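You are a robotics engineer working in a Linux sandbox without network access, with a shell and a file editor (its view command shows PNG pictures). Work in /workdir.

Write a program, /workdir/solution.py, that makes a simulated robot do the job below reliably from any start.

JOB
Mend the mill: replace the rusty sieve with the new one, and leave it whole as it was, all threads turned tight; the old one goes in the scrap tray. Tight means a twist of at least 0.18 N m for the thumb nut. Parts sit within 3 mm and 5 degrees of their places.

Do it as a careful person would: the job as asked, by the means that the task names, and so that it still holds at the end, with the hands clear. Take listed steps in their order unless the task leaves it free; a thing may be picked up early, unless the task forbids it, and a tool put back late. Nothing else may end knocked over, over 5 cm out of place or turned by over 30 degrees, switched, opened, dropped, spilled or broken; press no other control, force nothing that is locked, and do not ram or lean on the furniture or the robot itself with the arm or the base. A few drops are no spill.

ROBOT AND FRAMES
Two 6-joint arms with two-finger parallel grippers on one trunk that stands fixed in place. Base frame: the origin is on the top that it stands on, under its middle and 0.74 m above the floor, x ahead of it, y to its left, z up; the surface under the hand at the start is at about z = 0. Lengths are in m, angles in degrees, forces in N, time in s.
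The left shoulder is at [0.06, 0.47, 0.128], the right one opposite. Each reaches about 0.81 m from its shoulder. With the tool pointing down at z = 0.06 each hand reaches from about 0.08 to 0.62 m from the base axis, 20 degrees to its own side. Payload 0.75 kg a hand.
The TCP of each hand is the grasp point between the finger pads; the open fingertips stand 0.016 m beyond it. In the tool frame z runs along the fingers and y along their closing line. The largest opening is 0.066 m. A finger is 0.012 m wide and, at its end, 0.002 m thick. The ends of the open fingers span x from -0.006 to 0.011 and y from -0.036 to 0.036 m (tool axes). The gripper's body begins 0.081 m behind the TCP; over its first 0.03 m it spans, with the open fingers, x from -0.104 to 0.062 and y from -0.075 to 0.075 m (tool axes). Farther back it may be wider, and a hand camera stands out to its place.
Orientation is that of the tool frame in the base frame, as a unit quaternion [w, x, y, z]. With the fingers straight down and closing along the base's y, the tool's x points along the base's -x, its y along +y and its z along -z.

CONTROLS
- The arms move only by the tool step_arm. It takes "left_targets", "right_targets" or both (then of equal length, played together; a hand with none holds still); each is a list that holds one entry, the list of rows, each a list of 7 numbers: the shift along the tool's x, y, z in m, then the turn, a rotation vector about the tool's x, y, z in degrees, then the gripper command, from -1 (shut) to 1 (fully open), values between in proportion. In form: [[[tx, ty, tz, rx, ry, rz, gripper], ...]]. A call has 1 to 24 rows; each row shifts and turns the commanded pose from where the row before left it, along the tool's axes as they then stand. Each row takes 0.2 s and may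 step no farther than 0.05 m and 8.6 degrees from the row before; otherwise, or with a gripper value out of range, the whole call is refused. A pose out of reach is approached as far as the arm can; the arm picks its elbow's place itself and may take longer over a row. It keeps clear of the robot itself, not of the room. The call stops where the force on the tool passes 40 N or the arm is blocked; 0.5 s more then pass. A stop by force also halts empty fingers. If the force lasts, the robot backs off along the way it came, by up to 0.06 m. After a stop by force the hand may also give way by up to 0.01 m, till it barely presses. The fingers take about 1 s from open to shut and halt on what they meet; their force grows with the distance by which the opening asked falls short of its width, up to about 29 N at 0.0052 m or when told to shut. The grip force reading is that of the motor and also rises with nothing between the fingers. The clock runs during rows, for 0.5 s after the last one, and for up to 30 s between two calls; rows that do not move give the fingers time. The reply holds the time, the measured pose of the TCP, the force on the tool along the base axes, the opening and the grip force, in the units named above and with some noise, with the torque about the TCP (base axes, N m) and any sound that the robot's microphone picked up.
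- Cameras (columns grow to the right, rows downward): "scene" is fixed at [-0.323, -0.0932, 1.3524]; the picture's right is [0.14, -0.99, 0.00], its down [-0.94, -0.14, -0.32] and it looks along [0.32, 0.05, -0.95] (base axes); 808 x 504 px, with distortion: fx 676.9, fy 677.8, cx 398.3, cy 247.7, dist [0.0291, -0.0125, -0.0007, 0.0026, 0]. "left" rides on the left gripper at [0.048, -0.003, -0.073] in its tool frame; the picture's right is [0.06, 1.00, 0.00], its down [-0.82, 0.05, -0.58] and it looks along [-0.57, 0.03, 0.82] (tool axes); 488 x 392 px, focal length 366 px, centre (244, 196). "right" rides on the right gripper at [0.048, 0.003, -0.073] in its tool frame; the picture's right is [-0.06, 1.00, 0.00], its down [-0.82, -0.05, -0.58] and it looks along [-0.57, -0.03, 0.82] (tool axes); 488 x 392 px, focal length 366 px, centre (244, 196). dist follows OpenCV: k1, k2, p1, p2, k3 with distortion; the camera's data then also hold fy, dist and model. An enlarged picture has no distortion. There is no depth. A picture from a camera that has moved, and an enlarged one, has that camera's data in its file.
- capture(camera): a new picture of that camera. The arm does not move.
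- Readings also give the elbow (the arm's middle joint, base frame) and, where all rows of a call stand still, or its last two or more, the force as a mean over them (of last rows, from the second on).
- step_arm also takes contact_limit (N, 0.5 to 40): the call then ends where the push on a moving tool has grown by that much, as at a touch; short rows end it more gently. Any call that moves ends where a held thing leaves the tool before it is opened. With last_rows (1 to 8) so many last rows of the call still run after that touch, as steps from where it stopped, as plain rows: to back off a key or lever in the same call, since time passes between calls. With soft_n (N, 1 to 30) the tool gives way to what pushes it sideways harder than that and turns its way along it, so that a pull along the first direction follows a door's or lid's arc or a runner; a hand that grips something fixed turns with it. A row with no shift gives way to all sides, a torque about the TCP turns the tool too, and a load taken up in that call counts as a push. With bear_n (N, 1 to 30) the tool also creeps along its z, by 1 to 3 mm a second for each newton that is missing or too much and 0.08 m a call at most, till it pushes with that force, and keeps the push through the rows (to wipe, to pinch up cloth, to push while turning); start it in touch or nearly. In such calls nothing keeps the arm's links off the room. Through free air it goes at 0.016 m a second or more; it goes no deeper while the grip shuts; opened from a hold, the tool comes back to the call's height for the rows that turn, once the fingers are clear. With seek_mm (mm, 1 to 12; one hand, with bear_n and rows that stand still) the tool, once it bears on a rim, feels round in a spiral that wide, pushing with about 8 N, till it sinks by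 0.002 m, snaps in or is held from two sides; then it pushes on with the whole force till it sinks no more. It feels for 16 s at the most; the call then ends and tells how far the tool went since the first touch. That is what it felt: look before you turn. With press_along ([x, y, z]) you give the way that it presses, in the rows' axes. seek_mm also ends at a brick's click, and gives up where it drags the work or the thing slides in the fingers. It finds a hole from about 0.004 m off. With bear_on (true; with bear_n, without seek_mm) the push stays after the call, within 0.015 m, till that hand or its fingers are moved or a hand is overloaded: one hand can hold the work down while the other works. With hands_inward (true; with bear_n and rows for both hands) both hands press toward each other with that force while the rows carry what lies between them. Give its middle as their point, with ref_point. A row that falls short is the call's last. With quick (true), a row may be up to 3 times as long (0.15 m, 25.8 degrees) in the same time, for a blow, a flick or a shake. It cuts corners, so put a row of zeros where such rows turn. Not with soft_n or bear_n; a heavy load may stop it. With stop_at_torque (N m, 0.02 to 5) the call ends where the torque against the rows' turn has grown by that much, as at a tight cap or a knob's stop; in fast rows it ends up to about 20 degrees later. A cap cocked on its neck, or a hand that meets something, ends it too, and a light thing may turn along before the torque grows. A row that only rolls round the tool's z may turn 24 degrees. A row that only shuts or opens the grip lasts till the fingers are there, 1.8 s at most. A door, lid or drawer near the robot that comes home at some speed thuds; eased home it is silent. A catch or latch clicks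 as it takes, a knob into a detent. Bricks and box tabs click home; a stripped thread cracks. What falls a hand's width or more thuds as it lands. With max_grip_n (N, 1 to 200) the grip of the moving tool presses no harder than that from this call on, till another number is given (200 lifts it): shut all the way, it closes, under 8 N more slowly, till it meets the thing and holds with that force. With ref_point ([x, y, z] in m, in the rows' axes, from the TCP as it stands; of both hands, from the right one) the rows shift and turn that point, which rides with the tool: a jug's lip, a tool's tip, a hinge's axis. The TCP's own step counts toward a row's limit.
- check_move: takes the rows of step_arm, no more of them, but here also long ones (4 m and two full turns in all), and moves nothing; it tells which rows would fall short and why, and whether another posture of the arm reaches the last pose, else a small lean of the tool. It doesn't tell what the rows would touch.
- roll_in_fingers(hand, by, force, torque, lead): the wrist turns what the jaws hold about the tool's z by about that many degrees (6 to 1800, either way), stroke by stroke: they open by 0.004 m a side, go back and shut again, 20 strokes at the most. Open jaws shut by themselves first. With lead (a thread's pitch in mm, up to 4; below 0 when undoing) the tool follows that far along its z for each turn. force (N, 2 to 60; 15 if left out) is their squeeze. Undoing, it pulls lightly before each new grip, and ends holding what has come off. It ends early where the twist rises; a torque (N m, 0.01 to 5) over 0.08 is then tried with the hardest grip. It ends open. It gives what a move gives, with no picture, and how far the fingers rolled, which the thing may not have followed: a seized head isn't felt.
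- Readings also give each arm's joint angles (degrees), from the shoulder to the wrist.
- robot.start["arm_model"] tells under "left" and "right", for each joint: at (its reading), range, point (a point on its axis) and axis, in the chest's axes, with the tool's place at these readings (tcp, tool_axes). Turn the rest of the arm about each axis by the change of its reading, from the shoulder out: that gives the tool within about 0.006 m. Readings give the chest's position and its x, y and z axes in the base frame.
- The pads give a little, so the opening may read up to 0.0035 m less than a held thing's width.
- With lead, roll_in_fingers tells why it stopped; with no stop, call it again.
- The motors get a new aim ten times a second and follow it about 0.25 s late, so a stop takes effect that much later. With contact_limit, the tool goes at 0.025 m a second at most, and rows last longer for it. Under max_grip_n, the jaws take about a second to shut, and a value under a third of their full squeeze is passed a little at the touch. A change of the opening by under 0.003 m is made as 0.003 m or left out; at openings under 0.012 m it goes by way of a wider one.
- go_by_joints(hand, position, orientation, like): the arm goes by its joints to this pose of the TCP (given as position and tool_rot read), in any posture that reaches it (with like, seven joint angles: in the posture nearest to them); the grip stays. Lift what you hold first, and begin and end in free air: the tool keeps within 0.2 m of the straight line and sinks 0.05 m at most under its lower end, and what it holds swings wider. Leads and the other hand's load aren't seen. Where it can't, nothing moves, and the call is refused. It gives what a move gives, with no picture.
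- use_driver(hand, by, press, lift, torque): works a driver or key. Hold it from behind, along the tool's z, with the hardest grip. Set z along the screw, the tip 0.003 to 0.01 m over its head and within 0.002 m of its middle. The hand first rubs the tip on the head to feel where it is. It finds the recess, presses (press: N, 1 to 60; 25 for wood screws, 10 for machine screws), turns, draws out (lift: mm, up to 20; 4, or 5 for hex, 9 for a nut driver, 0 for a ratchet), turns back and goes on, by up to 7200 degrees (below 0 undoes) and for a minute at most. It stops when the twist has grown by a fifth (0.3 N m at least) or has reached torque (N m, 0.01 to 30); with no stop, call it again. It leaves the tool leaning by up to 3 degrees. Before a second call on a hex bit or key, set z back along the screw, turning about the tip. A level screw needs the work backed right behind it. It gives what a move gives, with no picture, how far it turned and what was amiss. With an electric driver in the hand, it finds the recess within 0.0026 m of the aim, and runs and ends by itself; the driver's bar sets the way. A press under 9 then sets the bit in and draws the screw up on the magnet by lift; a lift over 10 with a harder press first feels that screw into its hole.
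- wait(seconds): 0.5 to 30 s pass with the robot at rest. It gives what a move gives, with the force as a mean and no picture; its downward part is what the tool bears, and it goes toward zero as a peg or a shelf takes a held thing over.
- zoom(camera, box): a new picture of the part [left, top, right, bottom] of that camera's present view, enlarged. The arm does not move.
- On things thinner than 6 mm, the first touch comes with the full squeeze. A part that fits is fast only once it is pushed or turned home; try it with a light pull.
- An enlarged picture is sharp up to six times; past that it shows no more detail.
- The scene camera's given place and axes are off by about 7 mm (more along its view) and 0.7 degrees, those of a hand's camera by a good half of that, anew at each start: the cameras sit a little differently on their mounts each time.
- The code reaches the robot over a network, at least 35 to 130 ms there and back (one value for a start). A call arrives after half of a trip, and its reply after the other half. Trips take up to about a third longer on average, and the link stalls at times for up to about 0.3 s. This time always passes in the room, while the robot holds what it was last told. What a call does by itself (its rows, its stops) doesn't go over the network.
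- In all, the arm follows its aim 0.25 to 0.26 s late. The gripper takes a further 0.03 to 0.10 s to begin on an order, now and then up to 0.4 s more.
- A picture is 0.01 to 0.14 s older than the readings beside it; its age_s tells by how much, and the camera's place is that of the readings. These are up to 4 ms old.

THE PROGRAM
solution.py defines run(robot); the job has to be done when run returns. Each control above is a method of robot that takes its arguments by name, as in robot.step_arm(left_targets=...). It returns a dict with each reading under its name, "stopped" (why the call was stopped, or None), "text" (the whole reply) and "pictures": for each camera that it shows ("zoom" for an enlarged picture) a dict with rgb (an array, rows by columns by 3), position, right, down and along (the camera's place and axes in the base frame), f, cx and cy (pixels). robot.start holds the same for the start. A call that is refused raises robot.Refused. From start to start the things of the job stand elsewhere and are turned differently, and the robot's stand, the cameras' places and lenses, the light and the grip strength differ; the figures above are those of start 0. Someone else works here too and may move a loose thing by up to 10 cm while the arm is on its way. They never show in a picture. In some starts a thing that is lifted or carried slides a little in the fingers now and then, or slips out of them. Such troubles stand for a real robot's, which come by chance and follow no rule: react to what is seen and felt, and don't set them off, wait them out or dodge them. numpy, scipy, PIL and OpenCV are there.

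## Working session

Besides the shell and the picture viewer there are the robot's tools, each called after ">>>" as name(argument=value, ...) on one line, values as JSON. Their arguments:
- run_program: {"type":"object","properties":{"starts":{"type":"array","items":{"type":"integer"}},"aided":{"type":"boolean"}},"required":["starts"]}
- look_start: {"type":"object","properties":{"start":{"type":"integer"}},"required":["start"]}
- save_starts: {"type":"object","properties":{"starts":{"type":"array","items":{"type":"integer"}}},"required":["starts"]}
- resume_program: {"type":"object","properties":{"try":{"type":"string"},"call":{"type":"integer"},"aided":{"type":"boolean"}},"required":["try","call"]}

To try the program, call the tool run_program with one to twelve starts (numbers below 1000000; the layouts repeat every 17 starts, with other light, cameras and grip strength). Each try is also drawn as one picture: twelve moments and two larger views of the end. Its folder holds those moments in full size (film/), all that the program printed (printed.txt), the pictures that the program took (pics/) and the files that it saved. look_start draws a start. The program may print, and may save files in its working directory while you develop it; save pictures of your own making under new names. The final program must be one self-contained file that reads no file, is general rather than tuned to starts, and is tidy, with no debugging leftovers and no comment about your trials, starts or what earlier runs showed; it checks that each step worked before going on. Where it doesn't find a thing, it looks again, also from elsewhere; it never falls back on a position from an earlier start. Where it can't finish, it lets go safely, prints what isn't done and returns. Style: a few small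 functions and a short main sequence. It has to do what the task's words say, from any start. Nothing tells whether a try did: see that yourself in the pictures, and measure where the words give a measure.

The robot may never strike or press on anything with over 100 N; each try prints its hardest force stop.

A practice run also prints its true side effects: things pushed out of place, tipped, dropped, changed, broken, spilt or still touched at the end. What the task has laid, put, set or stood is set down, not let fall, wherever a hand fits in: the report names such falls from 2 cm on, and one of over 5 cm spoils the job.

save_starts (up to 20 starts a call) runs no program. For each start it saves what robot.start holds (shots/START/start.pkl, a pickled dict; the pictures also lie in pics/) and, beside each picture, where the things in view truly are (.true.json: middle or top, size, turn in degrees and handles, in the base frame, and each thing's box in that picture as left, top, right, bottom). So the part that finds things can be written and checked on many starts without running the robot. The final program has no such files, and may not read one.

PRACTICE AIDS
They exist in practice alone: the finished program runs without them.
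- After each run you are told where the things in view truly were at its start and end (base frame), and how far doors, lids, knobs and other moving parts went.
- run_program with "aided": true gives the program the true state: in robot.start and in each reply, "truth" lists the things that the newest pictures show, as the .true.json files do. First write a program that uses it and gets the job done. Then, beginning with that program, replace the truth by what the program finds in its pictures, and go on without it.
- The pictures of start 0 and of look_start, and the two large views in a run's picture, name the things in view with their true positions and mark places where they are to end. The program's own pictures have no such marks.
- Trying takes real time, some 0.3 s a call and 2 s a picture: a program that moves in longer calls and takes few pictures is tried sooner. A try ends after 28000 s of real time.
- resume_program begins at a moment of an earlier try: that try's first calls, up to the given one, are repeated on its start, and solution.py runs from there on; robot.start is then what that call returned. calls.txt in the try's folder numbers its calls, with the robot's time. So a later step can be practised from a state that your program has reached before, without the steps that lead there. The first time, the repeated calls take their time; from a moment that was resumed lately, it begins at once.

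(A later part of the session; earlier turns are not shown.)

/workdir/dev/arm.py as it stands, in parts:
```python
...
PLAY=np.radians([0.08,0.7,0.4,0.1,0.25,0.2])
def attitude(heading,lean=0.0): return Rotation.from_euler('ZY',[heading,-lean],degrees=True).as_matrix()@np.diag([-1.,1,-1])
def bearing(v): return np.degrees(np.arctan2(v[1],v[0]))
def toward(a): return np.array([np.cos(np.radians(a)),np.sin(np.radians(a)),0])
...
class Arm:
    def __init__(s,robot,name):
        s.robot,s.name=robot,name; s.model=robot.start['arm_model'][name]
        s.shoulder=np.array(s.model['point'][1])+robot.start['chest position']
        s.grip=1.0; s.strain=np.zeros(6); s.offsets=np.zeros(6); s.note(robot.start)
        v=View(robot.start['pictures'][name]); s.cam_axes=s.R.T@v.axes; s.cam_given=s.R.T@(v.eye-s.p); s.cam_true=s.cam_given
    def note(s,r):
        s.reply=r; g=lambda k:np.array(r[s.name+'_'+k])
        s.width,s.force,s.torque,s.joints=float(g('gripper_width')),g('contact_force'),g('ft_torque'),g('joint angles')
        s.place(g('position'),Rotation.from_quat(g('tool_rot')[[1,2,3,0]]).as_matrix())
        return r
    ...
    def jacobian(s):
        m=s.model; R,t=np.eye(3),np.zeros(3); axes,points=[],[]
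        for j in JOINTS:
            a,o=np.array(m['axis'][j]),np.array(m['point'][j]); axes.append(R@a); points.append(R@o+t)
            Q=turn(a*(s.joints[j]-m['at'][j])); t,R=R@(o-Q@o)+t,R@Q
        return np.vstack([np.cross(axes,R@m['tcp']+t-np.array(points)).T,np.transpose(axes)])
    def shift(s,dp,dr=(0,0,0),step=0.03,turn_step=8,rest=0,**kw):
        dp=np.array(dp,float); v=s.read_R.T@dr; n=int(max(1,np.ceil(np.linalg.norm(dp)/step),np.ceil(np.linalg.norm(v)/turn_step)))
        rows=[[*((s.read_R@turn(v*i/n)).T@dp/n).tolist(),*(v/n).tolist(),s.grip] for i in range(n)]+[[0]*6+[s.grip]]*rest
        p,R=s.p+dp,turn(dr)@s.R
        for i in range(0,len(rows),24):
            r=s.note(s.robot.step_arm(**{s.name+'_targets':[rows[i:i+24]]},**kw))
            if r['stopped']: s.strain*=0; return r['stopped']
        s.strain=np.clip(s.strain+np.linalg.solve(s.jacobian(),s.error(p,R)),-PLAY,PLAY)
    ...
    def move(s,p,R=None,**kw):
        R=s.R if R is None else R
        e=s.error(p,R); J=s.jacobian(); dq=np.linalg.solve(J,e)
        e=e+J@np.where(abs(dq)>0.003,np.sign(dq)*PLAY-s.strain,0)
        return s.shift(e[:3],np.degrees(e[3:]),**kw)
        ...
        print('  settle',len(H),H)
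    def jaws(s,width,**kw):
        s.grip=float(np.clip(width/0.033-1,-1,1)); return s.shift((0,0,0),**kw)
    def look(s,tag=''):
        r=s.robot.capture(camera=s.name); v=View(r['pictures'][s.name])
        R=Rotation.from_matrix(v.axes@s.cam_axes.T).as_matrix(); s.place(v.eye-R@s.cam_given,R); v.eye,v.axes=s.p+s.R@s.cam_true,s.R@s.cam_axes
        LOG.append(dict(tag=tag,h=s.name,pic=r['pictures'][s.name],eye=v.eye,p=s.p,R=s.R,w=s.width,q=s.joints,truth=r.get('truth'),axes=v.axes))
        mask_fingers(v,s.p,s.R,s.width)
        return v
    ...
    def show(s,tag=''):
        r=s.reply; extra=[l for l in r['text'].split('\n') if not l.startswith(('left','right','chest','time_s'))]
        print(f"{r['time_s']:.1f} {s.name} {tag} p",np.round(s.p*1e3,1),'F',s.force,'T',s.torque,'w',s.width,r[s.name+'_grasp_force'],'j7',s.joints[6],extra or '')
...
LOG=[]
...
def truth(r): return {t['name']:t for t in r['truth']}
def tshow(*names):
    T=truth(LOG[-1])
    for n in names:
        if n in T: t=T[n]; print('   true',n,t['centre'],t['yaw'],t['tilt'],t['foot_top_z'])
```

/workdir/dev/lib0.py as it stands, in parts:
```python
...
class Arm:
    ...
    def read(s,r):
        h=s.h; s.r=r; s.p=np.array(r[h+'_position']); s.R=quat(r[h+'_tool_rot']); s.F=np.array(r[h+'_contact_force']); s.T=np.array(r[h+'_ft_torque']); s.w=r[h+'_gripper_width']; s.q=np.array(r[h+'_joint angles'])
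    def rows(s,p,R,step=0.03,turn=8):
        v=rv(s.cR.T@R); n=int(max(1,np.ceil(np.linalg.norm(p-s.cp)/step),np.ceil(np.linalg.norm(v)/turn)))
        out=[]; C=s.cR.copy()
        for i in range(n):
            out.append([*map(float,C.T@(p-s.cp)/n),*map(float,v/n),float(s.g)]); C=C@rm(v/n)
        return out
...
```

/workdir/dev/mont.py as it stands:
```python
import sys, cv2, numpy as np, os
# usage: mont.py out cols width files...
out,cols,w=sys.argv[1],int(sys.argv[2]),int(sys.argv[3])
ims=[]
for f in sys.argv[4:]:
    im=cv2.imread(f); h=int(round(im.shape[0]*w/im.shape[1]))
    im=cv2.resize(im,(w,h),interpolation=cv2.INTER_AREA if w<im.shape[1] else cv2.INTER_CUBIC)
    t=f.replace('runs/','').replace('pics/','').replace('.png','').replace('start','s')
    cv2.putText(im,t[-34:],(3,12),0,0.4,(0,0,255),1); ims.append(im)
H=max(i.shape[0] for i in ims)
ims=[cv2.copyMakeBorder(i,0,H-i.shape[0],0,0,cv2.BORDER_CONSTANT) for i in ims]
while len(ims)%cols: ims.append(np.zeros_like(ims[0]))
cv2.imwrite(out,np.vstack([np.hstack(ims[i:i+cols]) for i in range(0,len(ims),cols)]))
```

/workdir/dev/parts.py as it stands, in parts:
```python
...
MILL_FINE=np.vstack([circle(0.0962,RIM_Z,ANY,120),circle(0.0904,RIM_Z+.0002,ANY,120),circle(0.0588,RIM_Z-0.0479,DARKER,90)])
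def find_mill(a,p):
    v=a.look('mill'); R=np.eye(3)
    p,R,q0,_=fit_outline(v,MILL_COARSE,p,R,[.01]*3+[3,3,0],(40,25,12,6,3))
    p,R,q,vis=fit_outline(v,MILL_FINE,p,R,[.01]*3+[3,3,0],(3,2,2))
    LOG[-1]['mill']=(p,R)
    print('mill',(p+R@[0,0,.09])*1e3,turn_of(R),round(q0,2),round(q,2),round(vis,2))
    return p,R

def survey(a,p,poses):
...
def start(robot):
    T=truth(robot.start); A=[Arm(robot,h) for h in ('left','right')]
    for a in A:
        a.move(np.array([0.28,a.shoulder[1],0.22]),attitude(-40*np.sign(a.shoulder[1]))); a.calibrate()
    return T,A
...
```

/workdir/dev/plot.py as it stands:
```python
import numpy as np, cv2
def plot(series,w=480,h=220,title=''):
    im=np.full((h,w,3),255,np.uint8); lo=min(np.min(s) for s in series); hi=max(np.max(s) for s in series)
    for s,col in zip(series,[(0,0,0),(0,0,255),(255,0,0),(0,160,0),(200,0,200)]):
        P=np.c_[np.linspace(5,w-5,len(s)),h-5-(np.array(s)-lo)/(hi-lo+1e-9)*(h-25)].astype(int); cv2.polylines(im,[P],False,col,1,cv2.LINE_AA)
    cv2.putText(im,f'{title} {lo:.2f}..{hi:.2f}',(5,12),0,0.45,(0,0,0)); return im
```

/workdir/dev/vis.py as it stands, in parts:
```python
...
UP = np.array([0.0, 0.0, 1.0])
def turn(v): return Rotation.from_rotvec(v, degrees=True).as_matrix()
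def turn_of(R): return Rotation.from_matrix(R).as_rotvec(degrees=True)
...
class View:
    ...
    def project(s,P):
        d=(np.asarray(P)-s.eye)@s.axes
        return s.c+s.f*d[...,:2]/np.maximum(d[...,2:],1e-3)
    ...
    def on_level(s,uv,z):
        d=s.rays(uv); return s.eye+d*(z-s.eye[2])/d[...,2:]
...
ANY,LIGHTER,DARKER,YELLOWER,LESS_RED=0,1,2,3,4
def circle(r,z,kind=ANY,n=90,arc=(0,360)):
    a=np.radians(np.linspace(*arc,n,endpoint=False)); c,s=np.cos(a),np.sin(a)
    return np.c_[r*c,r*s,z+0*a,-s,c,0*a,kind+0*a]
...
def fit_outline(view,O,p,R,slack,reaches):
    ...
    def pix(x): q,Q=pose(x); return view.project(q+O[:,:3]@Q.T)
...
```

```bash
cd /workdir; cat runs/009_start16/printed.txt | sed 's/  */ /g' | cut -c1-130; grep -E 'offs|true' runs/009_start12/printed.txt
```

```text
cal left [ 0.99 1.38 -3.54] 1.0
cal right [ 0.62 -2.73 -0.22] 0.9916666666666667
mill [209.62 12.49 87.18] [-0.86 3.17 0.01] 0.85 0.87 0.85
mill [220.89 14.22 89.32] [-0.22 -0.61 0. ] 0.61 0.75 0.77
mill [225.56 16.59 88.79] [-0.17 -0.09 0. ] 0.62 0.77 0.62
mill [224.91 15.79 88.54] [-0.22 0.07 -0. ] 0.82 0.81 0.63
mill [225.2 16.59 88.25] [-0.12 0.08 -0. ] 0.81 0.82 0.52
offsets [ 0.69 0.23 -0.56 -3.28 0.36 2.23] [224.66 15.78 -1.9 ] res 0.63
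mill [224.56 16.08 88.08] [-0.12 -0.18 -0. ] 0.43 0.72 0.28
 settle 3 [[0.8, 0.8, 0.2], [0.8, 0.6, 0.7], [0.4, 0.4, 0.9]]
27.1 left shut p [224.6 15.9 97.9] F [ 2. -7.8 9.8] T [ 0.24 0.26 -0.13] w 0.0306 32.6 j7 -7.8 
30.0 left rolled p [224.4 14.2 98.2] F [ 0.1 -5.1 9.5] T [ 0.17 -0.14 -0.11] w 0.0306 32.1 j7 141.9 
mill [224.12 15.36 87.91] [ 0. -0.29 -0. ] 0.14 0.68 0.26
 true thumb nut [0.222, 0.012, 0.092] 73.0 0 [0.082, 0.101]
 settle 9 [[-1.3, -2.2, 4.8], [-0.8, -0.2, 3.7], [-0.6, 2.0, 0.2], [-0.3, 2.3, 0.0], [-0.1, 2.3, 0.0], [0.6, 0.8, 1.6], [1.2, -1.0
41.5 left shut p [224.6 15.4 102. ] F [-1. 4.2 0.2] T [ 0.01 0.15 -0.06] w 0.0296 32.1 j7 -7.6 
44.3 left rolled p [224.4 15. 102.5] F [-5.2 10.1 -0.1] T [ 0.14 -0.14 0.01] w 0.0292 32.2 j7 142.0 
mill [224.42 15.75 88.03] [-0.18 -0.2 -0. ] 0.14 0.67 0.26
 true thumb nut [0.222, 0.012, 0.092] -136.0 0 [0.083, 0.102]
 settle 10 [[-0.7, 0.7, -3.0], [-0.5, 1.0, 3.9], [-0.6, 0.8, 3.2], [-0.8, 1.2, 3.1], [-0.6, 0.6, 3.5], [-0.1, -1.4, -0.1], [-0.1, 
57.3 left shut p [223.8 16.6 99.9] F [-3.6 9. 0.2] T [-0.33 0.22 -0.03] w 0.0289 31.9 j7 -7.4 
60.0 left rolled p [225.8 15.3 100.4] F [-3.6 11.1 -1.9] T [-0.43 -0.21 0.03] w 0.0289 32.4 j7 141.9 
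mill [223.51 13.56 86.45] [ 0.45 -1.29 -0. ] 0.15 0.47 0.26
 true thumb nut [0.224, 0.014, 0.093] 13.0 0 [0.084, 0.103]
 settle 3 [[-1.5, -3.2, -1.9], [-0.8, 0.6, 2.2], [-0.5, 0.2, 2.4]]
66.1 left shut p [226.5 14.1 96.7] F [ 3.5 -4. 0.2] T [0.19 0.14 0.01] w 0.0292 31.4 j7 -7.4 
68.8 left rolled p [226.2 15.2 97.2] F [ 1.6 -0.4 -0.6] T [ 0.55 0.13 -0.07] w 0.0292 32.1 j7 141.7 
mill [225.17 12.82 87.86] [-0.16 -0.32 -0. ] 0.14 0.72 0.26
 true thumb nut [0.223, 0.009, 0.094] 162.0 0 [0.084, 0.103]
 settle 7 [[2.0, -0.5, 3.8], [1.1, 2.9, -0.0], [1.0, 2.7, -0.5], [-0.2, 1.8, -0.4], [-1.6, -1.0, 1.6], [-1.7, -1.1, 1.6], [-0.5, -
78.7 left shut p [225.1 13.7 99.4] F [ 4.3 -10. 0.3] T [-0.01 0.15 0.02] w 0.0296 32.0 j7 -7.2 
81.3 left rolled p [225.2 11.7 99.9] F [ 6. -16.8 -0.8] T [ 0.11 -0.01 -0.01] w 0.0296 32.1 j7 141.9 
mill [225.54 13.55 87.93] [-0.09 -0.26 -0. ] 0.14 0.72 0.26
 true thumb nut [0.224, 0.01, 0.094] -48.0 0 [0.085, 0.104]
 settle 5 [[2.0, -1.6, 2.8], [1.1, 1.5, -1.5], [-0.2, 2.1, -2.1], [-0.3, 2.0, -2.2], [0.2, 0.4, -1.0]]
89.0 left shut p [225.5 13.2 102.4] F [ 5.9 -17.9 3.2] T [0.37 0.07 0.01] w 0.0289 31.9 j7 -7.6 
91.7 left rolled p [225.7 12.6 102.9] F [ 7. -21.3 3.5] T [ 0.25 -0.06 -0.03] w 0.0289 31.8 j7 141.7 
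mill [225.58 13.56 88.1 ] [-0.06 -0.17 -0. ] 0.18 0.74 0.27
 true thumb nut [0.224, 0.01, 0.095] 101.0 0 [0.085, 0.104]
 settle 4 [[0.3, -3.6, 1.3], [-1.2, 2.5, -4.4], [-1.5, 3.3, -4.1], [-0.5, 0.8, 0.4]]
98.5 left shut p [225.8 13.1 101.4] F [ 4. -8.8 7.8] T [ 0.3 0.21 -0.03] w 0.0306 32.3 j7 -7.5 
101.2 left rolled p [225.6 12.7 101.8] F [ 0.2 -1.7 6.5] T [ 0.18 -0.1 -0.07] w 0.0306 31.5 j7 141.8 
mill [225.31 13.59 87.93] [-0.13 -0.2 -0. ] 0.14 0.69 0.26
 true thumb nut [0.224, 0.01, 0.095] -109.0 0 [0.086, 0.105]
 settle 7 [[1.0, -1.3, 3.4], [-0.3, 2.5, -0.5], [-0.5, 3.3, -0.9], [0.4, 0.2, 3.1], [1.1, -1.0, 4.2], [0.7, -0.8, 3.4], [0.3, 0.1,
110.9 left shut p [225.6 13.7 101.8] F [ 0.6 -2.4 -3.1] T [0.14 0.12 0.01] w 0.0299 32.0 j7 -7.6 
113.8 left rolled p [226.1 13.4 102.3] F [ 0.2 1. -3.7] T [ 0.02 -0.03 0.04] w 0.0299 32.0 j7 142.1 
mill [226.52 13.95 88.2 ] [-0.04 -0.19 -0. ] 0.05 0.7 0.26
 true thumb nut [0.224, 0.011, 0.095] 41.0 0 [0.086, 0.105]
 settle 3 [[-0.6, 2.2, -1.5], [-0.5, 2.6, -1.8], [-0.3, 0.4, 0.4]]
120.0 left shut p [226.5 13.7 102.9] F [ 5.5 -16.3 0.1] T [ 0.18 0.07 -0.03] w 0.0289 31.9 j7 -7.7 
122.8 left rolled p [226.7 14.1 103.1] F [ 1.5 -1.1 -2.2] T [-0.51 -0.21 -0.01] w 0.0286 32.4 j7 142.1 
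mill [226.63 14.71 88.26] [-0.11 -0.18 -0. ] 0.1 0.69 0.26
 true thumb nut [0.224, 0.011, 0.096] -170.0 0 [0.086, 0.105]
 settle 6 [[0.8, -1.3, 0.9], [0.8, 0.6, -0.0], [0.2, 1.6, -1.2], [0.3, 1.1, -1.7], [0.4, 1.1, -1.8], [0.1, 0.1, 0.3]]
131.6 left shut p [226.4 14.8 103.5] F [ 3.5 -13.2 -0.6] T [0.23 0.05 0.04] w 0.0306 32.2 j7 -7.4 
134.4 left rolled p [226.3 14.2 103.9] F [-2.8 1.2 -4.4] T [-0.31 -0.28 -0.04] w 0.0306 32.4 j7 141.9 
mill [227.32 16.62 88.29] [-0.04 0.01 -0. ] 0.1 0.71 0.26
 true thumb nut [0.225, 0.013, 0.096] -23.0 0 [0.087, 0.106]
 settle 2 [[-1.5, -0.9, -0.2], [-0.4, 0.6, -0.4]]
139.7 left shut p [227.3 15.8 104.8] F [ 2.3 -3.2 -1.4] T [0.17 0.19 0.06] w 0.0306 31.5 j7 -7.3 
142.6 left rolled p [227.3 16.1 105.2] F [0.4 3. 0.5] T [-0.31 -0.47 0.01] w 0.0306 31.9 j7 141.8 
mill [227.03 16.61 88.09] [-0.12 -0.07 -0. ] 0.1 0.73 0.26
 true thumb nut [0.225, 0.013, 0.097] 126.0 0 [0.088, 0.107]
 settle 3 [[1.2, 1.0, -0.8], [1.1, 1.5, -0.9], [-0.1, 0.8, -0.5]]
148.6 left shut p [227.2 16.3 104.7] F [ 5.6 -13. 3.1] T [0.34 0.16 0.01] w 0.0286 31.9 j7 -7.6 
151.7 left rolled p [227. 15.8 105.2] F [-0.9 1.1 -0.4] T [-0.39 -0.28 0.01] w 0.0286 32.2 j7 142.3 
mill [227.18 17.38 88.08] [-0.09 -0.03 -0. ] 0.05 0.68 0.26
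 true thumb nut [0.225, 0.014, 0.098] -83.0 0 [0.088, 0.107]
 settle 1 [[-0.2, 0.0, -0.2]]
156.2 left shut p [227. 17.2 105.4] F [ 4.7 -13.6 4. ] T [0.32 0.1 0. ] w 0.0303 31.9 j7 -7.2 
159.0 left rolled p [226.9 16. 105.9] F [ 6. -15.9 3.4] T [ 0.18 -0.06 -0.03] w 0.0299 31.7 j7 141.9 
mill [227.2 17.42 88.17] [-0.15 -0.08 0. ] 0.05 0.65 0.26
 true thumb nut [0.225, 0.014, 0.098] 64.0 0 [0.089, 0.108]
 settle 1 [[-0.3, -0.7, -0.5]]
163.3 left shut p [227.1 17.3 106.3] F [-4.1 8.2 0.8] T [-0.24 -0.27 0.05] w 0.0309 31.9 j7 -7.3 
165.9 left rolled p [227.3 16.6 106.8] F [ 2.5 -11.6 2.2] T [ 0.28 -0.39 -0.07] w 0.0309 32.2 j7 141.7 
mill [227.33 17.36 88.21] [-0.04 0.02 -0. ] 0.05 0.7 0.26
 true thumb nut [0.225, 0.014, 0.099] -147.0 0 [0.089, 0.108]
 settle 9 [[0.3, -1.1, 0.5], [-1.1, 2.7, -4.6], [-1.0, 2.7, -5.3], [-1.3, 2.8, 1.5], [-0.2, 0.0, 4.3], [-0.1, -0.8, 4.7], [0.1, -1
177.2 left shut p [227.5 16.8 107.4] F [-3.8 7.1 -5. ] T [-0.36 -0.04 0.09] w 0.0289 32.1 j7 -7.6 
180.1 left rolled p [228.2 17.2 108.1] F [-0.8 0.1 -0.3] T [-0.29 -0.19 -0.03] w 0.0289 31.9 j7 142.0 
mill [227.96 17.05 88.21] [ 0.03 0.08 -0. ] 0.1 0.65 0.26
 true thumb nut [0.226, 0.014, 0.099] 5.0 0 [0.089, 0.108]
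 settle 4 [[-0.7, 0.1, -4.0], [-0.7, 1.2, -4.1], [-0.7, 1.3, -4.0], [0.0, -0.4, -0.7]]
187.0 left shut p [227.4 18.2 105.6] F [ 0.8 -0.4 5.8] T [ 0.26 0.2 -0.02] w 0.0299 31.7 j7 -7.5 
189.8 left rolled p [227. 16.6 106.4] F [-0.1 -0.9 3.2] T [ 0.29 0.06 -0.05] w 0.0299 32.3 j7 142.1 
mill [227.49 17.1 88.06] [-0.01 -0.21 -0. ] 0.05 0.68 0.27
 true thumb nut [0.225, 0.013, 0.099] 160.0 0 [0.089, 0.108]
 true thumb nut [0.225, 0.013, 0.099] 160.0 0 [0.089, 0.108]
 true food mill bowl [0.183, 0.038, 0.046] -31.0 0 [0.0, 0.091]
 true paddle crank [0.233, 0.001, 0.088] -51.0 1 [0.038, 0.137]
 
offsets [-0.14 -0.2  -0.11  0.34  1.57  0.72] [156.38  60.62  -1.7 ] res 1.14
   true thumb nut [0.16, 0.061, 0.092] 53.0 0 [0.082, 0.101]
   true thumb nut [0.16, 0.06, 0.092] -158.0 0 [0.083, 0.102]
   true thumb nut [0.16, 0.06, 0.093] -8.0 0 [0.083, 0.102]
   true thumb nut [0.159, 0.057, 0.094] 142.0 0 [0.084, 0.103]
   true thumb nut [0.159, 0.057, 0.094] -70.0 0 [0.085, 0.104]
   true thumb nut [0.159, 0.054, 0.095] 79.0 0 [0.085, 0.104]
   true thumb nut [0.159, 0.054, 0.095] -130.0 0 [0.086, 0.105]
   true thumb nut [0.159, 0.054, 0.096] 10.0 0 [0.086, 0.105]
   true thumb nut [0.159, 0.054, 0.096] 159.0 0 [0.087, 0.106]
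   true thumb nut [0.159, 0.054, 0.097] -47.0 0 [0.087, 0.106]
   true thumb nut [0.16, 0.054, 0.097] 98.0 0 [0.088, 0.107]
   true thumb nut [0.16, 0.054, 0.098] -114.0 0 [0.088, 0.107]
   true thumb nut [0.16, 0.054, 0.098] 37.0 0 [0.089, 0.108]
   true thumb nut [0.16, 0.053, 0.099] -174.0 0 [0.089, 0.108]
   true thumb nut [0.16, 0.053, 0.099] -25.0 0 [0.089, 0.108]
   true thumb nut [0.159, 0.053, 0.099] 123.0 0 [0.089, 0.108]
   true thumb nut [0.159, 0.053, 0.099] 123.0 0 [0.089, 0.108]
   true food mill bowl [0.159, 0.103, 0.046] -90.0 0 [0.0, 0.091]
   true paddle crank [0.153, 0.04, 0.088] -110.0 1 [0.038, 0.137]
```

```bash
cd /workdir; ls -l --time-style=full-iso runs/009_start1[26]/{solution.py,log.pkl} | cut -c30-; python3 - <<'E'
import pickle
for s in (16,12):
  print([ (t['yaw'],t['tilt']) for e in pickle.load(open(f'runs/009_start{s}/log.pkl','rb')) for t in e['truth'] if t['name']=='food mill bowl'])
E
python3 dev/mont.py dev/m.png 3 488 $(ls runs/009_start16/pics/*left.png | sed -n '8p;11p;24p')
```

```text
6809 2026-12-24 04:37:54.000620491 +0000 runs/009_start12/log.pkl
1468 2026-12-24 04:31:42.692104135 +0000 runs/009_start12/solution.py
6809 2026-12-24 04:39:19.128624081 +0000 runs/009_start16/log.pkl
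1468 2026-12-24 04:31:42.425190124 +0000 runs/009_start16/solution.py
[(-77.0, 0), (-77.0, 0), (-77.0, 0), (-77.0, 0), (-77.0, 0), (-77.0, 0), (-77.0, 0), (-77.0, 0), (-77.0, 0), (-77.0, 0), (-75.0, 0), (-76.0, 0), (-75.0, 0), (-75.0, 0), (-75.0, 0), (-32.0, 0), (-32.0, 0), (-32.0, 0), (-32.0, 0), (-31.0, 0), (-31.0, 0), (-31.0, 0), (-31.0, 0), (-31.0, 0)]
[(-90.0, 0), (-90.0, 0), (-90.0, 0), (-90.0, 0), (-90.0, 0), (-90.0, 0), (-90.0, 0), (-90.0, 0), (-90.0, 0), (-90.0, 0), (-90.0, 0), (-90.0, 0), (-90.0, 0), (-90.0, 0), (-91.0, 0), (-90.0, 0), (-90.0, 0), (-90.0, 0), (-90.0, 0), (-90.0, 0), (-90.0, 0), (-90.0, 0), (-90.0, 0), (-90.0, 0)]
```

View /workdir/dev/m.png

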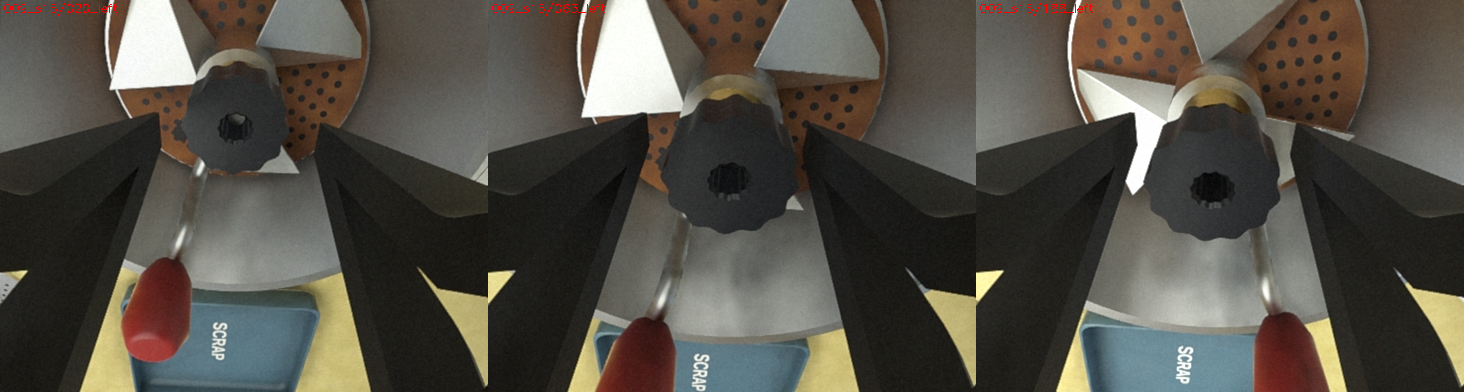

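```bash
cd /workdir; cat > dev/k2.py <<'E'
import sys; sys.path.insert(0,'dev')
from plot import *; from lib0 import *
np.set_printoptions(precision=2)
ims=[]
for s in (16,12):
    A=np.load(f'runs/007_start{s}/tri.npy'); m=pickle.load(open(f'shots/{s}/start.pkl','rb'))['arm_model']['left']
    q=np.zeros(7); q[JJ]=A[0,12:18]; J=fk(m,q)[2]; Jv,Jw=J[:3],J[3:]
    F,T=A[:,18:21],A[:,21:24]; tw=T@Jw[:,3:]
    t3=np.linalg.solve(Jv[:,:3],(Jv@Jv.T@F.T-Jv[:,3:]@tw.T)).T; tau=np.c_[t3,tw]
    S=A[:,:6]-A[:,6:12]
    for j in range(6):
        k=np.polyfit(S[:,j],tau[:,j],1); print(s,j+1,k,np.std(tau[:,j]-np.polyval(k,S[:,j])).round(3),np.ptp(tau[:,j]).round(2),np.ptp(S[:,j]).round(2))
        if s==12: ims.append(plot([np.polyval(k,S[:,j]),tau[:,j]],title=f'j{j+1}'))
cv2.imwrite('dev/m.png',np.vstack([np.hstack(ims[i:i+3]) for i in (0,3)]))
E
python3 dev/k2.py
```

```text
16 1 [-1.89 -0.17] 0.401 1.95 0.56
16 2 [-0.9   0.27] 0.514 3.94 2.58
16 3 [-14.53  -0.89] 5.52 22.84 1.68
16 4 [-0.27  0.05] 0.068 0.29 0.86
16 5 [-0.33 -0.02] 0.194 0.71 1.19
16 6 [-0.01 -0.  ] 0.028 0.14 0.78
12 1 [-1.85 -0.56] 0.37 1.71 0.52
12 2 [-1.49 -0.25] 0.461 4.61 2.5
12 3 [-8.99 -1.86] 4.717 16.22 1.73
12 4 [-0.26  0.18] 0.051 0.29 1.02
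12 5 [-0.52  0.02] 0.249 0.84 1.06
12 6 [-0.12 -0.05] 0.036 0.17 0.86
```

View /workdir/dev/m.png

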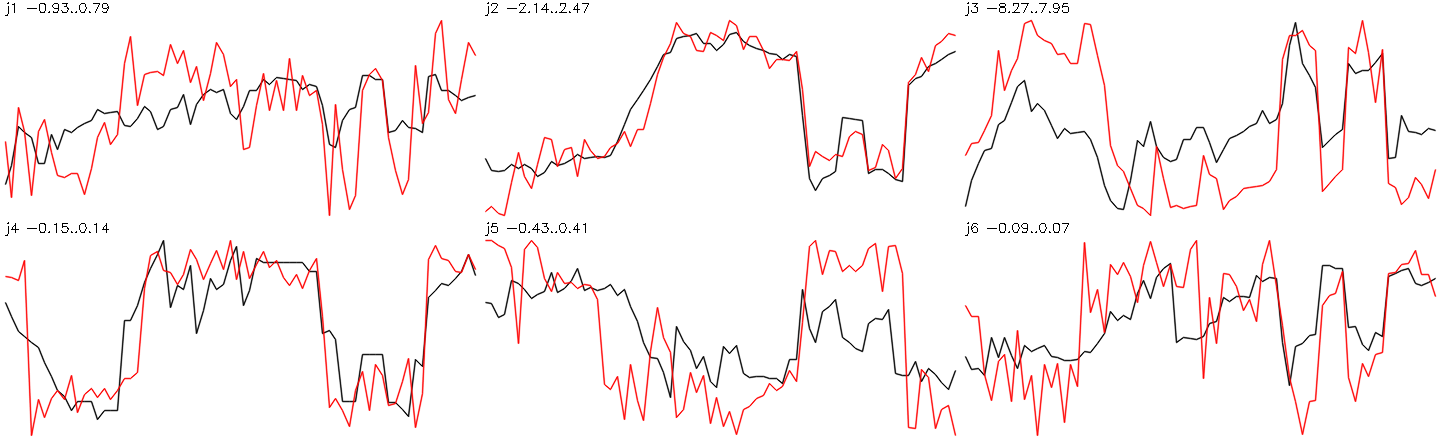

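```bash
cd /workdir; cat dev/vis.py dev/arm.py dev/parts.py - > solution.py <<'E'
import time
def main(robot):
    T=truth(robot.start); a=Arm(robot,'left'); b=Arm(robot,'right'); b.move(np.array([.28,-.47,.22]),attitude(20))
    c=np.array(T['rusty sieve']['centre'])*[1,1,0]+[0.0,0,0.135]; R=attitude(-100); a.move(c+0.08*UP,R)
    def plain(g,rest=0,dz=0):
        def f(t): e=t-a.p; a.shift([g*e[0],g*e[1],dz],rest=rest)
        return f
    def j13(g,play):
        def f(t):
            J=a.jacobian()[:,[0,2]]; dq=np.linalg.solve(J[:2],(t-a.p)[:2]); x=J@(g*dq+play*(abs(dq)>0.001)*(np.sign(dq)*PLAY[[0,2]]-a.strain[[0,2]])); a.shift(x[:3],np.degrees(x[3:]))
        return f
    def j45(g):
        def f(t):
            J=a.jacobian()[:,[0,4]]; dq=np.linalg.solve(J[:2],(t-a.p)[:2]); x=J@(g*dq); a.shift(x[:3],np.degrees(x[3:]))
        return f
    for n,f in (('g1',plain(1)),('g.6',plain(.6)),('g1rest',plain(1,3)),('g.7down',plain(.7,0,-0.001)),('j13',j13(.8,0)),('j13p',j13(.8,0.2)),('j15',j45(.8)),('none',plain(0))):
        rng=np.random.default_rng(1); H=[]; t0=time.time(); s0=a.reply['time_s']
        for k in range(5):
            a.move(c+[*rng.normal(0,0.003,2),0.025],R); a.move(c,R,step=0.01); h=[c-a.p]
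            for i in range(6): f(c); h.append(c-a.p)
            H.append(h)
        H=np.array(H)*1e3; L=np.hypot(H[...,0],H[...,1])
        print('V',n,'rms',np.sqrt((L**2).mean(0)),'best',np.minimum.accumulate(L,1).mean(0)[[2,4,6]],'z',H[:,-1,2].round(0),round(time.time()-t0),round(a.reply['time_s']-s0))
E
```

```text
(no output)
```

>>> run_program(starts=[16,12,3], aided=true)

```text
start 16: the program ran to its end; ended at 319 s after 322 calls; force stops 0; side effects: none; picture: runs/010_start16/film.png
truly, at the start (base frame, m): food mill bowl middle [0.21, 0.06, 0.046], turned -77.0 degrees; new sieve middle [0.072, -0.261, 0.012], turned -103.0 degrees; paddle crank middle [0.219, -0.002, 0.088], turned -97.0 degrees; thumb nut middle [0.222, 0.012, 0.091], turned -77.0 degrees; rusty sieve middle [0.222, 0.012, 0.048], turned -77.0 degrees; scrap top [0.283, -0.248, 0.004], turned -77.0 degrees; scrap tray middle [0.283, -0.248, 0.011], turned -77.0 degrees; food mill leaflet middle [0.49, 0.147, 0.133], turned -93.0 degrees
truly, at the end (base frame, m): food mill bowl middle [0.21, 0.06, 0.046], turned -77.0 degrees; new sieve middle [0.072, -0.261, 0.012], turned -103.0 degrees; paddle crank middle [0.219, -0.002, 0.088], turned -97.0 degrees; thumb nut middle [0.222, 0.012, 0.091], turned -77.0 degrees; rusty sieve middle [0.222, 0.012, 0.048], turned -77.0 degrees; scrap top [0.283, -0.248, 0.004], turned -77.0 degrees; scrap tray middle [0.283, -0.248, 0.011], turned -77.0 degrees; food mill leaflet middle [0.49, 0.147, 0.133], turned -93.0 degrees

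start 12: the program ran to its end; ended at 292 s after 322 calls; force stops 0; side effects: none; picture: runs/010_start12/film.png
truly, at the start (base frame, m): food mill bowl middle [0.159, 0.111, 0.046], turned -90.0 degrees; new sieve middle [0.116, -0.245, 0.012], turned -119.0 degrees; paddle crank middle [0.153, 0.049, 0.088], turned -110.0 degrees; thumb nut middle [0.16, 0.062, 0.091], turned -90.0 degrees; rusty sieve middle [0.16, 0.062, 0.048], turned -90.0 degrees; scrap top [0.326, -0.193, 0.004], turned -96.0 degrees; food mill leaflet middle [0.453, 0.179, 0.133], turned -87.0 degrees; scrap tray middle [0.326, -0.193, 0.011], turned -96.0 degrees; canning jar middle [0.54, 0.47, 0.059], turned -76.0 degrees
truly, at the end (base frame, m): food mill bowl middle [0.159, 0.111, 0.046], turned -90.0 degrees; new sieve middle [0.116, -0.245, 0.012], turned -119.0 degrees; paddle crank middle [0.153, 0.049, 0.088], turned -110.0 degrees; thumb nut middle [0.16, 0.062, 0.091], turned -90.0 degrees; rusty sieve middle [0.16, 0.062, 0.048], turned -90.0 degrees; scrap top [0.326, -0.193, 0.004], turned -96.0 degrees; food mill leaflet middle [0.453, 0.179, 0.133], turned -87.0 degrees; scrap tray middle [0.326, -0.193, 0.011], turned -96.0 degrees

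start 3: the program ran to its end; ended at 322 s after 322 calls; force stops 0; side effects: none; picture: runs/010_start3/film.png
truly, at the start (base frame, m): food mill bowl middle [0.192, 0.084, 0.046], turned -93.0 degrees; new sieve middle [0.009, -0.202, 0.012], turned -96.0 degrees; paddle crank middle [0.184, 0.023, 0.088], turned -113.0 degrees; thumb nut middle [0.191, 0.035, 0.091], turned -93.0 degrees; rusty sieve middle [0.191, 0.035, 0.048], turned -93.0 degrees; scrap top [0.209, -0.186, 0.004], turned -79.0 degrees; food mill leaflet middle [0.469, 0.018, 0.133], turned -100.0 degrees; scrap tray middle [0.209, -0.186, 0.011], turned -79.0 degrees
truly, at the end (base frame, m): food mill bowl middle [0.192, 0.084, 0.046], turned -93.0 degrees; new sieve middle [0.009, -0.202, 0.012], turned -96.0 degrees; paddle crank middle [0.184, 0.023, 0.088], turned -113.0 degrees; thumb nut middle [0.191, 0.035, 0.091], turned -93.0 degrees; rusty sieve middle [0.191, 0.035, 0.048], turned -93.0 degrees; scrap top [0.209, -0.186, 0.004], turned -79.0 degrees; scrap tray middle [0.209, -0.186, 0.011], turned -79.0 degrees; food mill leaflet middle [0.469, 0.018, 0.133], turned -100.0 degrees
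```

```bash
cd /workdir; grep -h ^V runs/010*/printed.txt | sort -s -k2,2
```

```text
V g.6 rms [2.6  1.75 1.   0.53 0.61 0.65 0.55] best [0.9  0.32 0.21] z [-6.  5. -3. -6.  2.] 42 33
V g.6 rms [2.16 1.41 1.1  0.69 0.63 0.63 0.7 ] best [0.88 0.47 0.45] z [-2. -1. -0. -1.  1.] 49 37
V g.6 rms [1.41 0.89 0.79 0.73 0.63 0.58 0.54] best [0.67 0.49 0.45] z [-2.  4. -2. -4.  2.] 48 37
V g.7down rms [1.64 1.15 0.58 0.43 0.63 0.55 0.57] best [0.47 0.25 0.17] z [ 1.  6.  1. -1.  7.] 40 34
V g.7down rms [1.97 1.32 0.82 0.65 0.65 0.78 0.64] best [0.7  0.48 0.41] z [4. 3. 3. 0. 7.] 46 37
V g.7down rms [1.33 1.05 0.62 0.53 0.72 0.75 0.72] best [0.59 0.48 0.42] z [1. 3. 3. 3. 3.] 52 37
V g1 rms [2.09 1.13 0.81 0.53 0.55 0.48 0.51] best [0.45 0.2  0.2 ] z [ 9. -1. -4.  0. -3.] 46 33
V g1 rms [1.38 0.86 0.48 0.68 0.67 0.65 0.46] best [0.44 0.43 0.34] z [-3.  4. -1. -5.  3.] 51 37
V g1 rms [1.6  0.67 0.69 0.66 0.59 0.46 0.65] best [0.61 0.46 0.29] z [ 7.  4. -2.  0. -3.] 51 38
V g1rest rms [2.07 0.79 0.69 0.81 0.82 0.67 0.47] best [0.5  0.49 0.26] z [-3. -3. -1. -2. -0.] 60 52
V g1rest rms [1.68 0.47 0.85 0.68 0.56 0.6  0.63] best [0.36 0.29 0.28] z [-2.  1. -2. -3.  1.] 73 55
V g1rest rms [1.93 0.81 0.89 0.79 0.75 0.66 0.48] best [0.75 0.64 0.35] z [-1.  2. -1. -4. -4.] 70 55
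V j13 rms [1.94 0.91 0.95 0.97 0.89 0.75 0.6 ] best [0.62 0.52 0.43] z [-1. -1.  0. -2. -1.] 45 33
V j13 rms [2.37 1.1  0.75 0.94 0.95 0.71 0.9 ] best [0.66 0.52 0.37] z [-0.  2. -4.  1.  1.] 51 37
V j13 rms [1.37 0.9  0.61 0.37 0.71 0.65 0.8 ] best [0.53 0.28 0.21] z [-3.  1. -3. -3.  5.] 47 37
V j13p rms [1.99 0.88 0.67 0.73 1.05 1.03 0.84] best [0.54 0.46 0.43] z [-3.  0. -3. -4.  5.] 46 34
V j13p rms [2.06 1.26 0.88 0.61 0.73 0.87 0.77] best [0.78 0.52 0.52] z [-2.  5. -4.  0. -1.] 55 37
V j13p rms [1.37 0.77 0.45 0.47 0.42 0.55 0.67] best [0.36 0.25 0.24] z [-1.  2. -2.  0. -2.] 55 38
V j15 rms [2.62 1.57 0.81 0.68 0.95 1.08 0.99] best [0.73 0.47 0.42] z [-4. -3. -1. -5.  1.] 49 33
V j15 rms [2.75 1.51 1.11 1.31 0.95 0.67 0.73] best [1.05 0.77 0.45] z [-2. -0. -3. -6.  1.] 60 37
V j15 rms [1.05 1.06 0.67 0.71 0.72 0.5  0.41] best [0.58 0.55 0.38] z [-4.  1. -3. -4.  2.] 59 37
V none rms [1.83 1.83 1.75 1.61 1.55 1.54 1.54] best [1.54 1.34 1.28] z [-4. -1. -3. -6. -2.] 53 33
V none rms [2.38 2.09 2.08 1.99 1.88 1.9  1.89] best [1.92 1.76 1.71] z [ -3.  -4. -11.   2.  -5.] 62 36
V none rms [1.96 1.92 1.9  1.86 1.85 1.75 1.67] best [1.64 1.56 1.41] z [-3. -2. -7.  1. -2.] 60 37
```

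```bash
cd /workdir; python3 - <<'E'
s=open('dev/arm.py').read()
a=s.index("    def shift("); b=s.index("    def jaws(")
s=s[:a]+'''    def play(s,rows,**kw):
        for i in range(0,len(rows),24):
            r=s.note(s.robot.step_arm(**{s.name+'_targets':[[[float(x) for x in row] for row in rows[i:i+24]]]},**kw))
            if r['stopped']:
                s.aim_p,s.aim_R=s.read_p,s.read_R; s.show('STOP'); return r['stopped']
        for row in rows: s.aim_p,s.aim_R=s.aim_p+s.aim_R@row[:3],s.aim_R@turn(row[3:6])
    def shift(s,dp,dr=(0,0,0),step=0.04,**kw):
        dp=np.array(dp,float); v=s.aim_R.T@dr; n=int(max(1,np.ceil(np.linalg.norm(dp)/step),np.ceil(np.linalg.norm(v)/8.5)))
        return s.play([[*(s.aim_R@turn(v*i/n)).T@dp/n,*v/n,s.grip] for i in range(n)],**kw)
    def move(s,p,R=None,**kw):
        return s.shift(p-s.p+s.read_p-s.aim_p,(0,0,0) if R is None else turn_of(s.read_R@s.R.T@R@s.aim_R.T),**kw)
    def lag(s): return s.read_p[2]-s.aim_p[2]
    def glide(s,p,R=None,step=0.02,tol=0.0007,ztol=0.001,press=0.014,tries=6):
        way=np.sign(p[2]-s.p[2]); H=[]
        for i in range(int(abs(p[2]-s.p[2])/step)+tries):
            e=p-s.p; H.append('%.1f,%.1f,%.1f|%.0f,%.0f'%(*(e*1e3),s.lag()*1e3,s.force[2]))
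            left=e[2]*way
            if (left<ztol and np.hypot(*e[:2])<tol) or -way*s.lag()>press+(0.008 if way>0 else 0): break
            dz=0 if left<ztol else way*(min(left,step)+max(0,0.003+way*s.lag()))
            dr=np.zeros(3) if R is None else turn_of(R@s.R.T)
            if s.shift([*np.clip(0.9*e[:2],-0.004,0.004),dz],dr*(np.linalg.norm(dr)>0.8),step=0.006): break
        print('  glide',' '.join(H))
'''+s[b:]
s=s.replace("s.note(robot.start)\n","s.note(robot.start); s.aim_p,s.aim_R=s.p,s.R\n")
open('dev/arm.py','w').write(s)
E
cat > dev/sieve.py <<'E'
HOLES=np.vstack([circle(r,0.004,n=n)[:,:3] for n,r in zip((14,20,26,32,38),np.linspace(0.019,0.0458,5))])
def dark_dots(view,size):
    g=view.tones[...,0]; k=int(size*2.2)|1
    depth=1-g/cv2.morphologyEx(g,cv2.MORPH_CLOSE,cv2.getStructuringElement(cv2.MORPH_ELLIPSE,(k,k)))
    n,lab,st,cen=cv2.connectedComponentsWithStats(np.uint8((depth>0.25)&(view.open>0)))
    w,h,a=st[:,2],st[:,3],st[:,4]
    return cen[(a>0.12*size**2)&(a<2*size**2)&(a>0.5*w*h)&(np.maximum(w,h)<2.6*np.minimum(w,h))]
def fit_holes(view,p,R):
    dots=dark_dots(view,0.0034*view.f/((p-view.eye)@view.axes[:,2]))
    dots=dots[np.linalg.norm(view.on_level(dots,p[2]+0.004)-p,axis=1)<0.052]
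    if len(dots)<15: return p,R,0
    miss=lambda p,R:cKDTree(view.project(p+HOLES@R.T)).query(dots)
    R=min((R@turn(UP*a) for a in np.arange(0,180,1.5)),key=lambda R:np.minimum(miss(p,R)[0],5).mean())
    for sc in (4,3,2,1,1,0.7):
        d,j=miss(p,R); pix=lambda x:view.project(p+x[:3]*1e-3+HOLES[j]@(turn(x[3:])@R).T).ravel()
        u=pix(np.zeros(6)); J=np.stack([(pix(e*0.01)-u)*100 for e in np.eye(6)],1); W=np.repeat(1/(1+(d/sc)**2),2)
        x=np.linalg.lstsq(J*W[:,None],(dots.ravel()-u)*W,rcond=None)[0]; p,R=p+x[:3]*1e-3,turn(x[3:])@R
    return p,R,(miss(p,R)[0]<1).sum()
def find_sieve(a,p):
    v=a.look('sieve')
    p,R,q,vis=fit_outline(v,circle(0.056,0.004,YELLOWER),p,np.eye(3),[.01,.01,.005,2,2,0],(40,25,12,6,3))
    p,R,n=fit_holes(v,p,R); print('sieve',p*1e3,np.degrees(R[:2,2]),round(q,2),n); return p,R
E
cat dev/vis.py dev/arm.py dev/parts.py dev/sieve.py - > solution.py <<'E'
def near_mill(a,p):
    v=a.look('mill'); p,R,q,vis=fit_outline(v,MILL_FINE,p,np.eye(3),[.003,.003,.001,.3,.3,0],(12,8,4,2,2)); LOG[-1]['mill']=(p,R)
    c=p+R@[0,0,.08]-.08*UP; print('mill',c*1e3,round(q,2)); return c
def far_mill(a,p):
    p,R=find_mill(a,p); return p+R@[0,0,.08]-.08*UP
def grasp(a,foot,h,R,width,name):
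    t=foot+h*UP-0.003*R[:,0]; a.jaws(width+0.016); a.move(t+max(0.025,0.1-t[2] if foot[2]>0.02 else 0)*UP,R,step=0.02); a.look('pre '+name); a.glide(t,R); a.look('at '+name)
    a.jaws(0); a.show('shut '+name); a.look('shut '+name); tshow(name); d=a.R.T@(foot-a.p); d[1]=0; return d
def lift(a,z,name):
    a.glide(np.r_[a.p[:2],z],step=0.012,tol=0.01,ztol=0.004); a.look('held '+name); tshow(name,'food mill bowl')
def put(a,foot,d,R,name,high=0.14,width=0.05):
    t=foot-R@d; a.move(np.r_[t[:2],high],R); a.look('held '+name); a.move(t+0.02*UP,R,step=0.02); a.look('held '+name); a.glide(t-0.008*UP,R,step=0.006); a.show('down'); tshow(name)
    a.shift(UP*max(0,a.lag()-0.004)); a.jaws(width); a.look('let '+name); a.move(t+0.05*UP,R,step=0.02); a.look('lie '+name); tshow(name); a.move(np.r_[t[:2],high],R); a.look('lie '+name)
def insert(a,p,z,d,R,name,width):
    t=p-R@d; a.move(t+0.12*UP,R); a.look('held '+name); a.glide(t+0.096*UP,R); a.look('hover '+name); tshow(name,'rusty sieve','new sieve')
    a.glide(t+max(z-0.005,0.08)*UP,step=0.004,tol=0.01); a.look('enter '+name); tshow(name)
    if z<0.08: a.glide(t+(z-0.004)*UP,step=0.008,tol=0.01); a.show('in'); a.look('in '+name); tshow(name,'food mill bowl')
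    if width:
        a.shift(UP*max(0,a.lag()-0.004)); a.jaws(width+0.016); a.move(np.r_[t[:2],0.14],R,step=0.015); a.look('on '+name); tshow(name)
def stroke(a,way):
    g=0.044/0.033-1; roll=lambda w,g:[[0,0,0,0,0,22.5*w,g]]*8
    a.play([[0]*6+[-1],[0,0,0.004,0,0,0,-1]]+roll(way,-1)+[[0,0,-0.004+way*0.000625,0,0,0,-1],[0]*6+[g]]+roll(-way,g)); a.grip=g
def main(robot):
    T,A=start(robot)
    p0=np.array(T['rusty sieve']['centre'])*[1,1,0]; knob=T['paddle crank']['yaw']
    a,b=A; h=bearing(p0-a.shoulder); H=attitude(h-12)
    p=survey(a,p0,[(-b*toward(k)+z*UP,attitude(k,l)) for k,l,b,z in ((h,0,0.08,0.21),(h,15,0.12,0.18),(30,0,0.04,0.18),(h-12,0,0.02,0.16))])
    spots={'thumb nut':np.array([0.27,0.25,p[2]]),'brass collar':np.array([0.29,0.34,p[2]]),'paddle crank':np.array([0.03,0.22,p[2]])}
    a.jaws(0.044); a.move(p+0.125*UP,H); p=near_mill(a,p); a.glide(p+0.102*UP,H)
    for i in range(13):
        stroke(a,-1); p=near_mill(a,p); a.show('stroke lag %.1f'%(a.lag()*1e3)); tshow('thumb nut','food mill bowl')
        if np.hypot(*(p-a.p)[:2])>0.0015: a.glide(np.r_[p[:2],a.p[2]])
    a.move(p+0.13*UP,H)
    items=(('thumb nut',0.0895,0.0205,0.031,H),('brass collar',0.07,0.0185,0.024,H),('paddle crank',0.04,0.035,0.031,attitude(knob)))
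    for name,z,hh,w,R in items:
        a.move(p+0.14*UP,R); p=near_mill(a,p)
        d=grasp(a,p+z*UP,hh,R,w,name); lift(a,0.115+hh,name); put(a,spots[name],d,R,name,0.125+hh)
    a.jaws(0.066); a.move(np.array([0.28,0.47,0.22]),attitude(-40))
    hb=bearing(p0-b.shoulder); lean=12 if np.linalg.norm((p0-b.shoulder)[:2])>0.52 else 0; B=attitude(hb,lean)
    q=survey(b,p0,[(-k*toward(hb)+z*UP,attitude(hb,l)@turn(UP*r)) for r,l,k,z in ((0,lean,0.11,0.2),(0,lean+12,0.13,0.17),(70,lean,0.05,0.18),(0,lean,0.04,0.15))])
    d=grasp(b,q+0.036*UP,0.024,B,0.022,'rusty sieve'); lift(b,0.135,'rusty sieve')
    put(b,np.array(T['scrap']['top'])+q-p0,d,attitude(30,lean),'rusty sieve',0.145)
    s=np.array(T['new sieve']['centre'])*[1,1,0]; S=attitude(20,lean); b.jaws(0.066)
    b.move(s-S@[-0.035,0,0.1],S); s,_=find_sieve(b,s); b.move(s-S@[-0.015,0,0.06],S); s,_=find_sieve(b,s)
    d=grasp(b,s,0.024,S,0.022,'new sieve'); b.move(np.r_[s[:2],0.145],S); b.look('held new sieve'); b.move(np.array([0.18,-0.17,0.15]),B)
    insert(b,q,0.036,d,B,'new sieve',0.022); b.move(np.array([0.28,-0.47,0.22]),attitude(40))
    for name,z,hh,w,R in items[::-1]:
        a.move(p+0.16*UP,R); p=far_mill(a,p); a.move(p+0.135*UP,R); p=near_mill(a,p); a.move(spots[name]+0.16*UP,R); a.look('lie '+name)
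        d=grasp(a,spots[name],hh,R,w,name); a.move(np.r_[a.p[:2],0.13+hh],R)
        insert(a,p,z,d,R,name,0 if name=='thumb nut' else w)
    a.shift(UP*max(0,a.lag()-0.004)); a.jaws(0.044); a.play([[0,0,0,0,0,-22.5,a.grip]]*8); p=near_mill(a,p); tshow('thumb nut'); a.glide(np.r_[p[:2],a.p[2]])
    for i in range(10):
        stroke(a,1); p=near_mill(a,p); a.show('stroke lag %.1f'%(a.lag()*1e3)); tshow('thumb nut','food mill bowl')
        if np.hypot(*(p-a.p)[:2])>0.0015: a.glide(np.r_[p[:2],a.p[2]])
E
```

```text
(no output)
```

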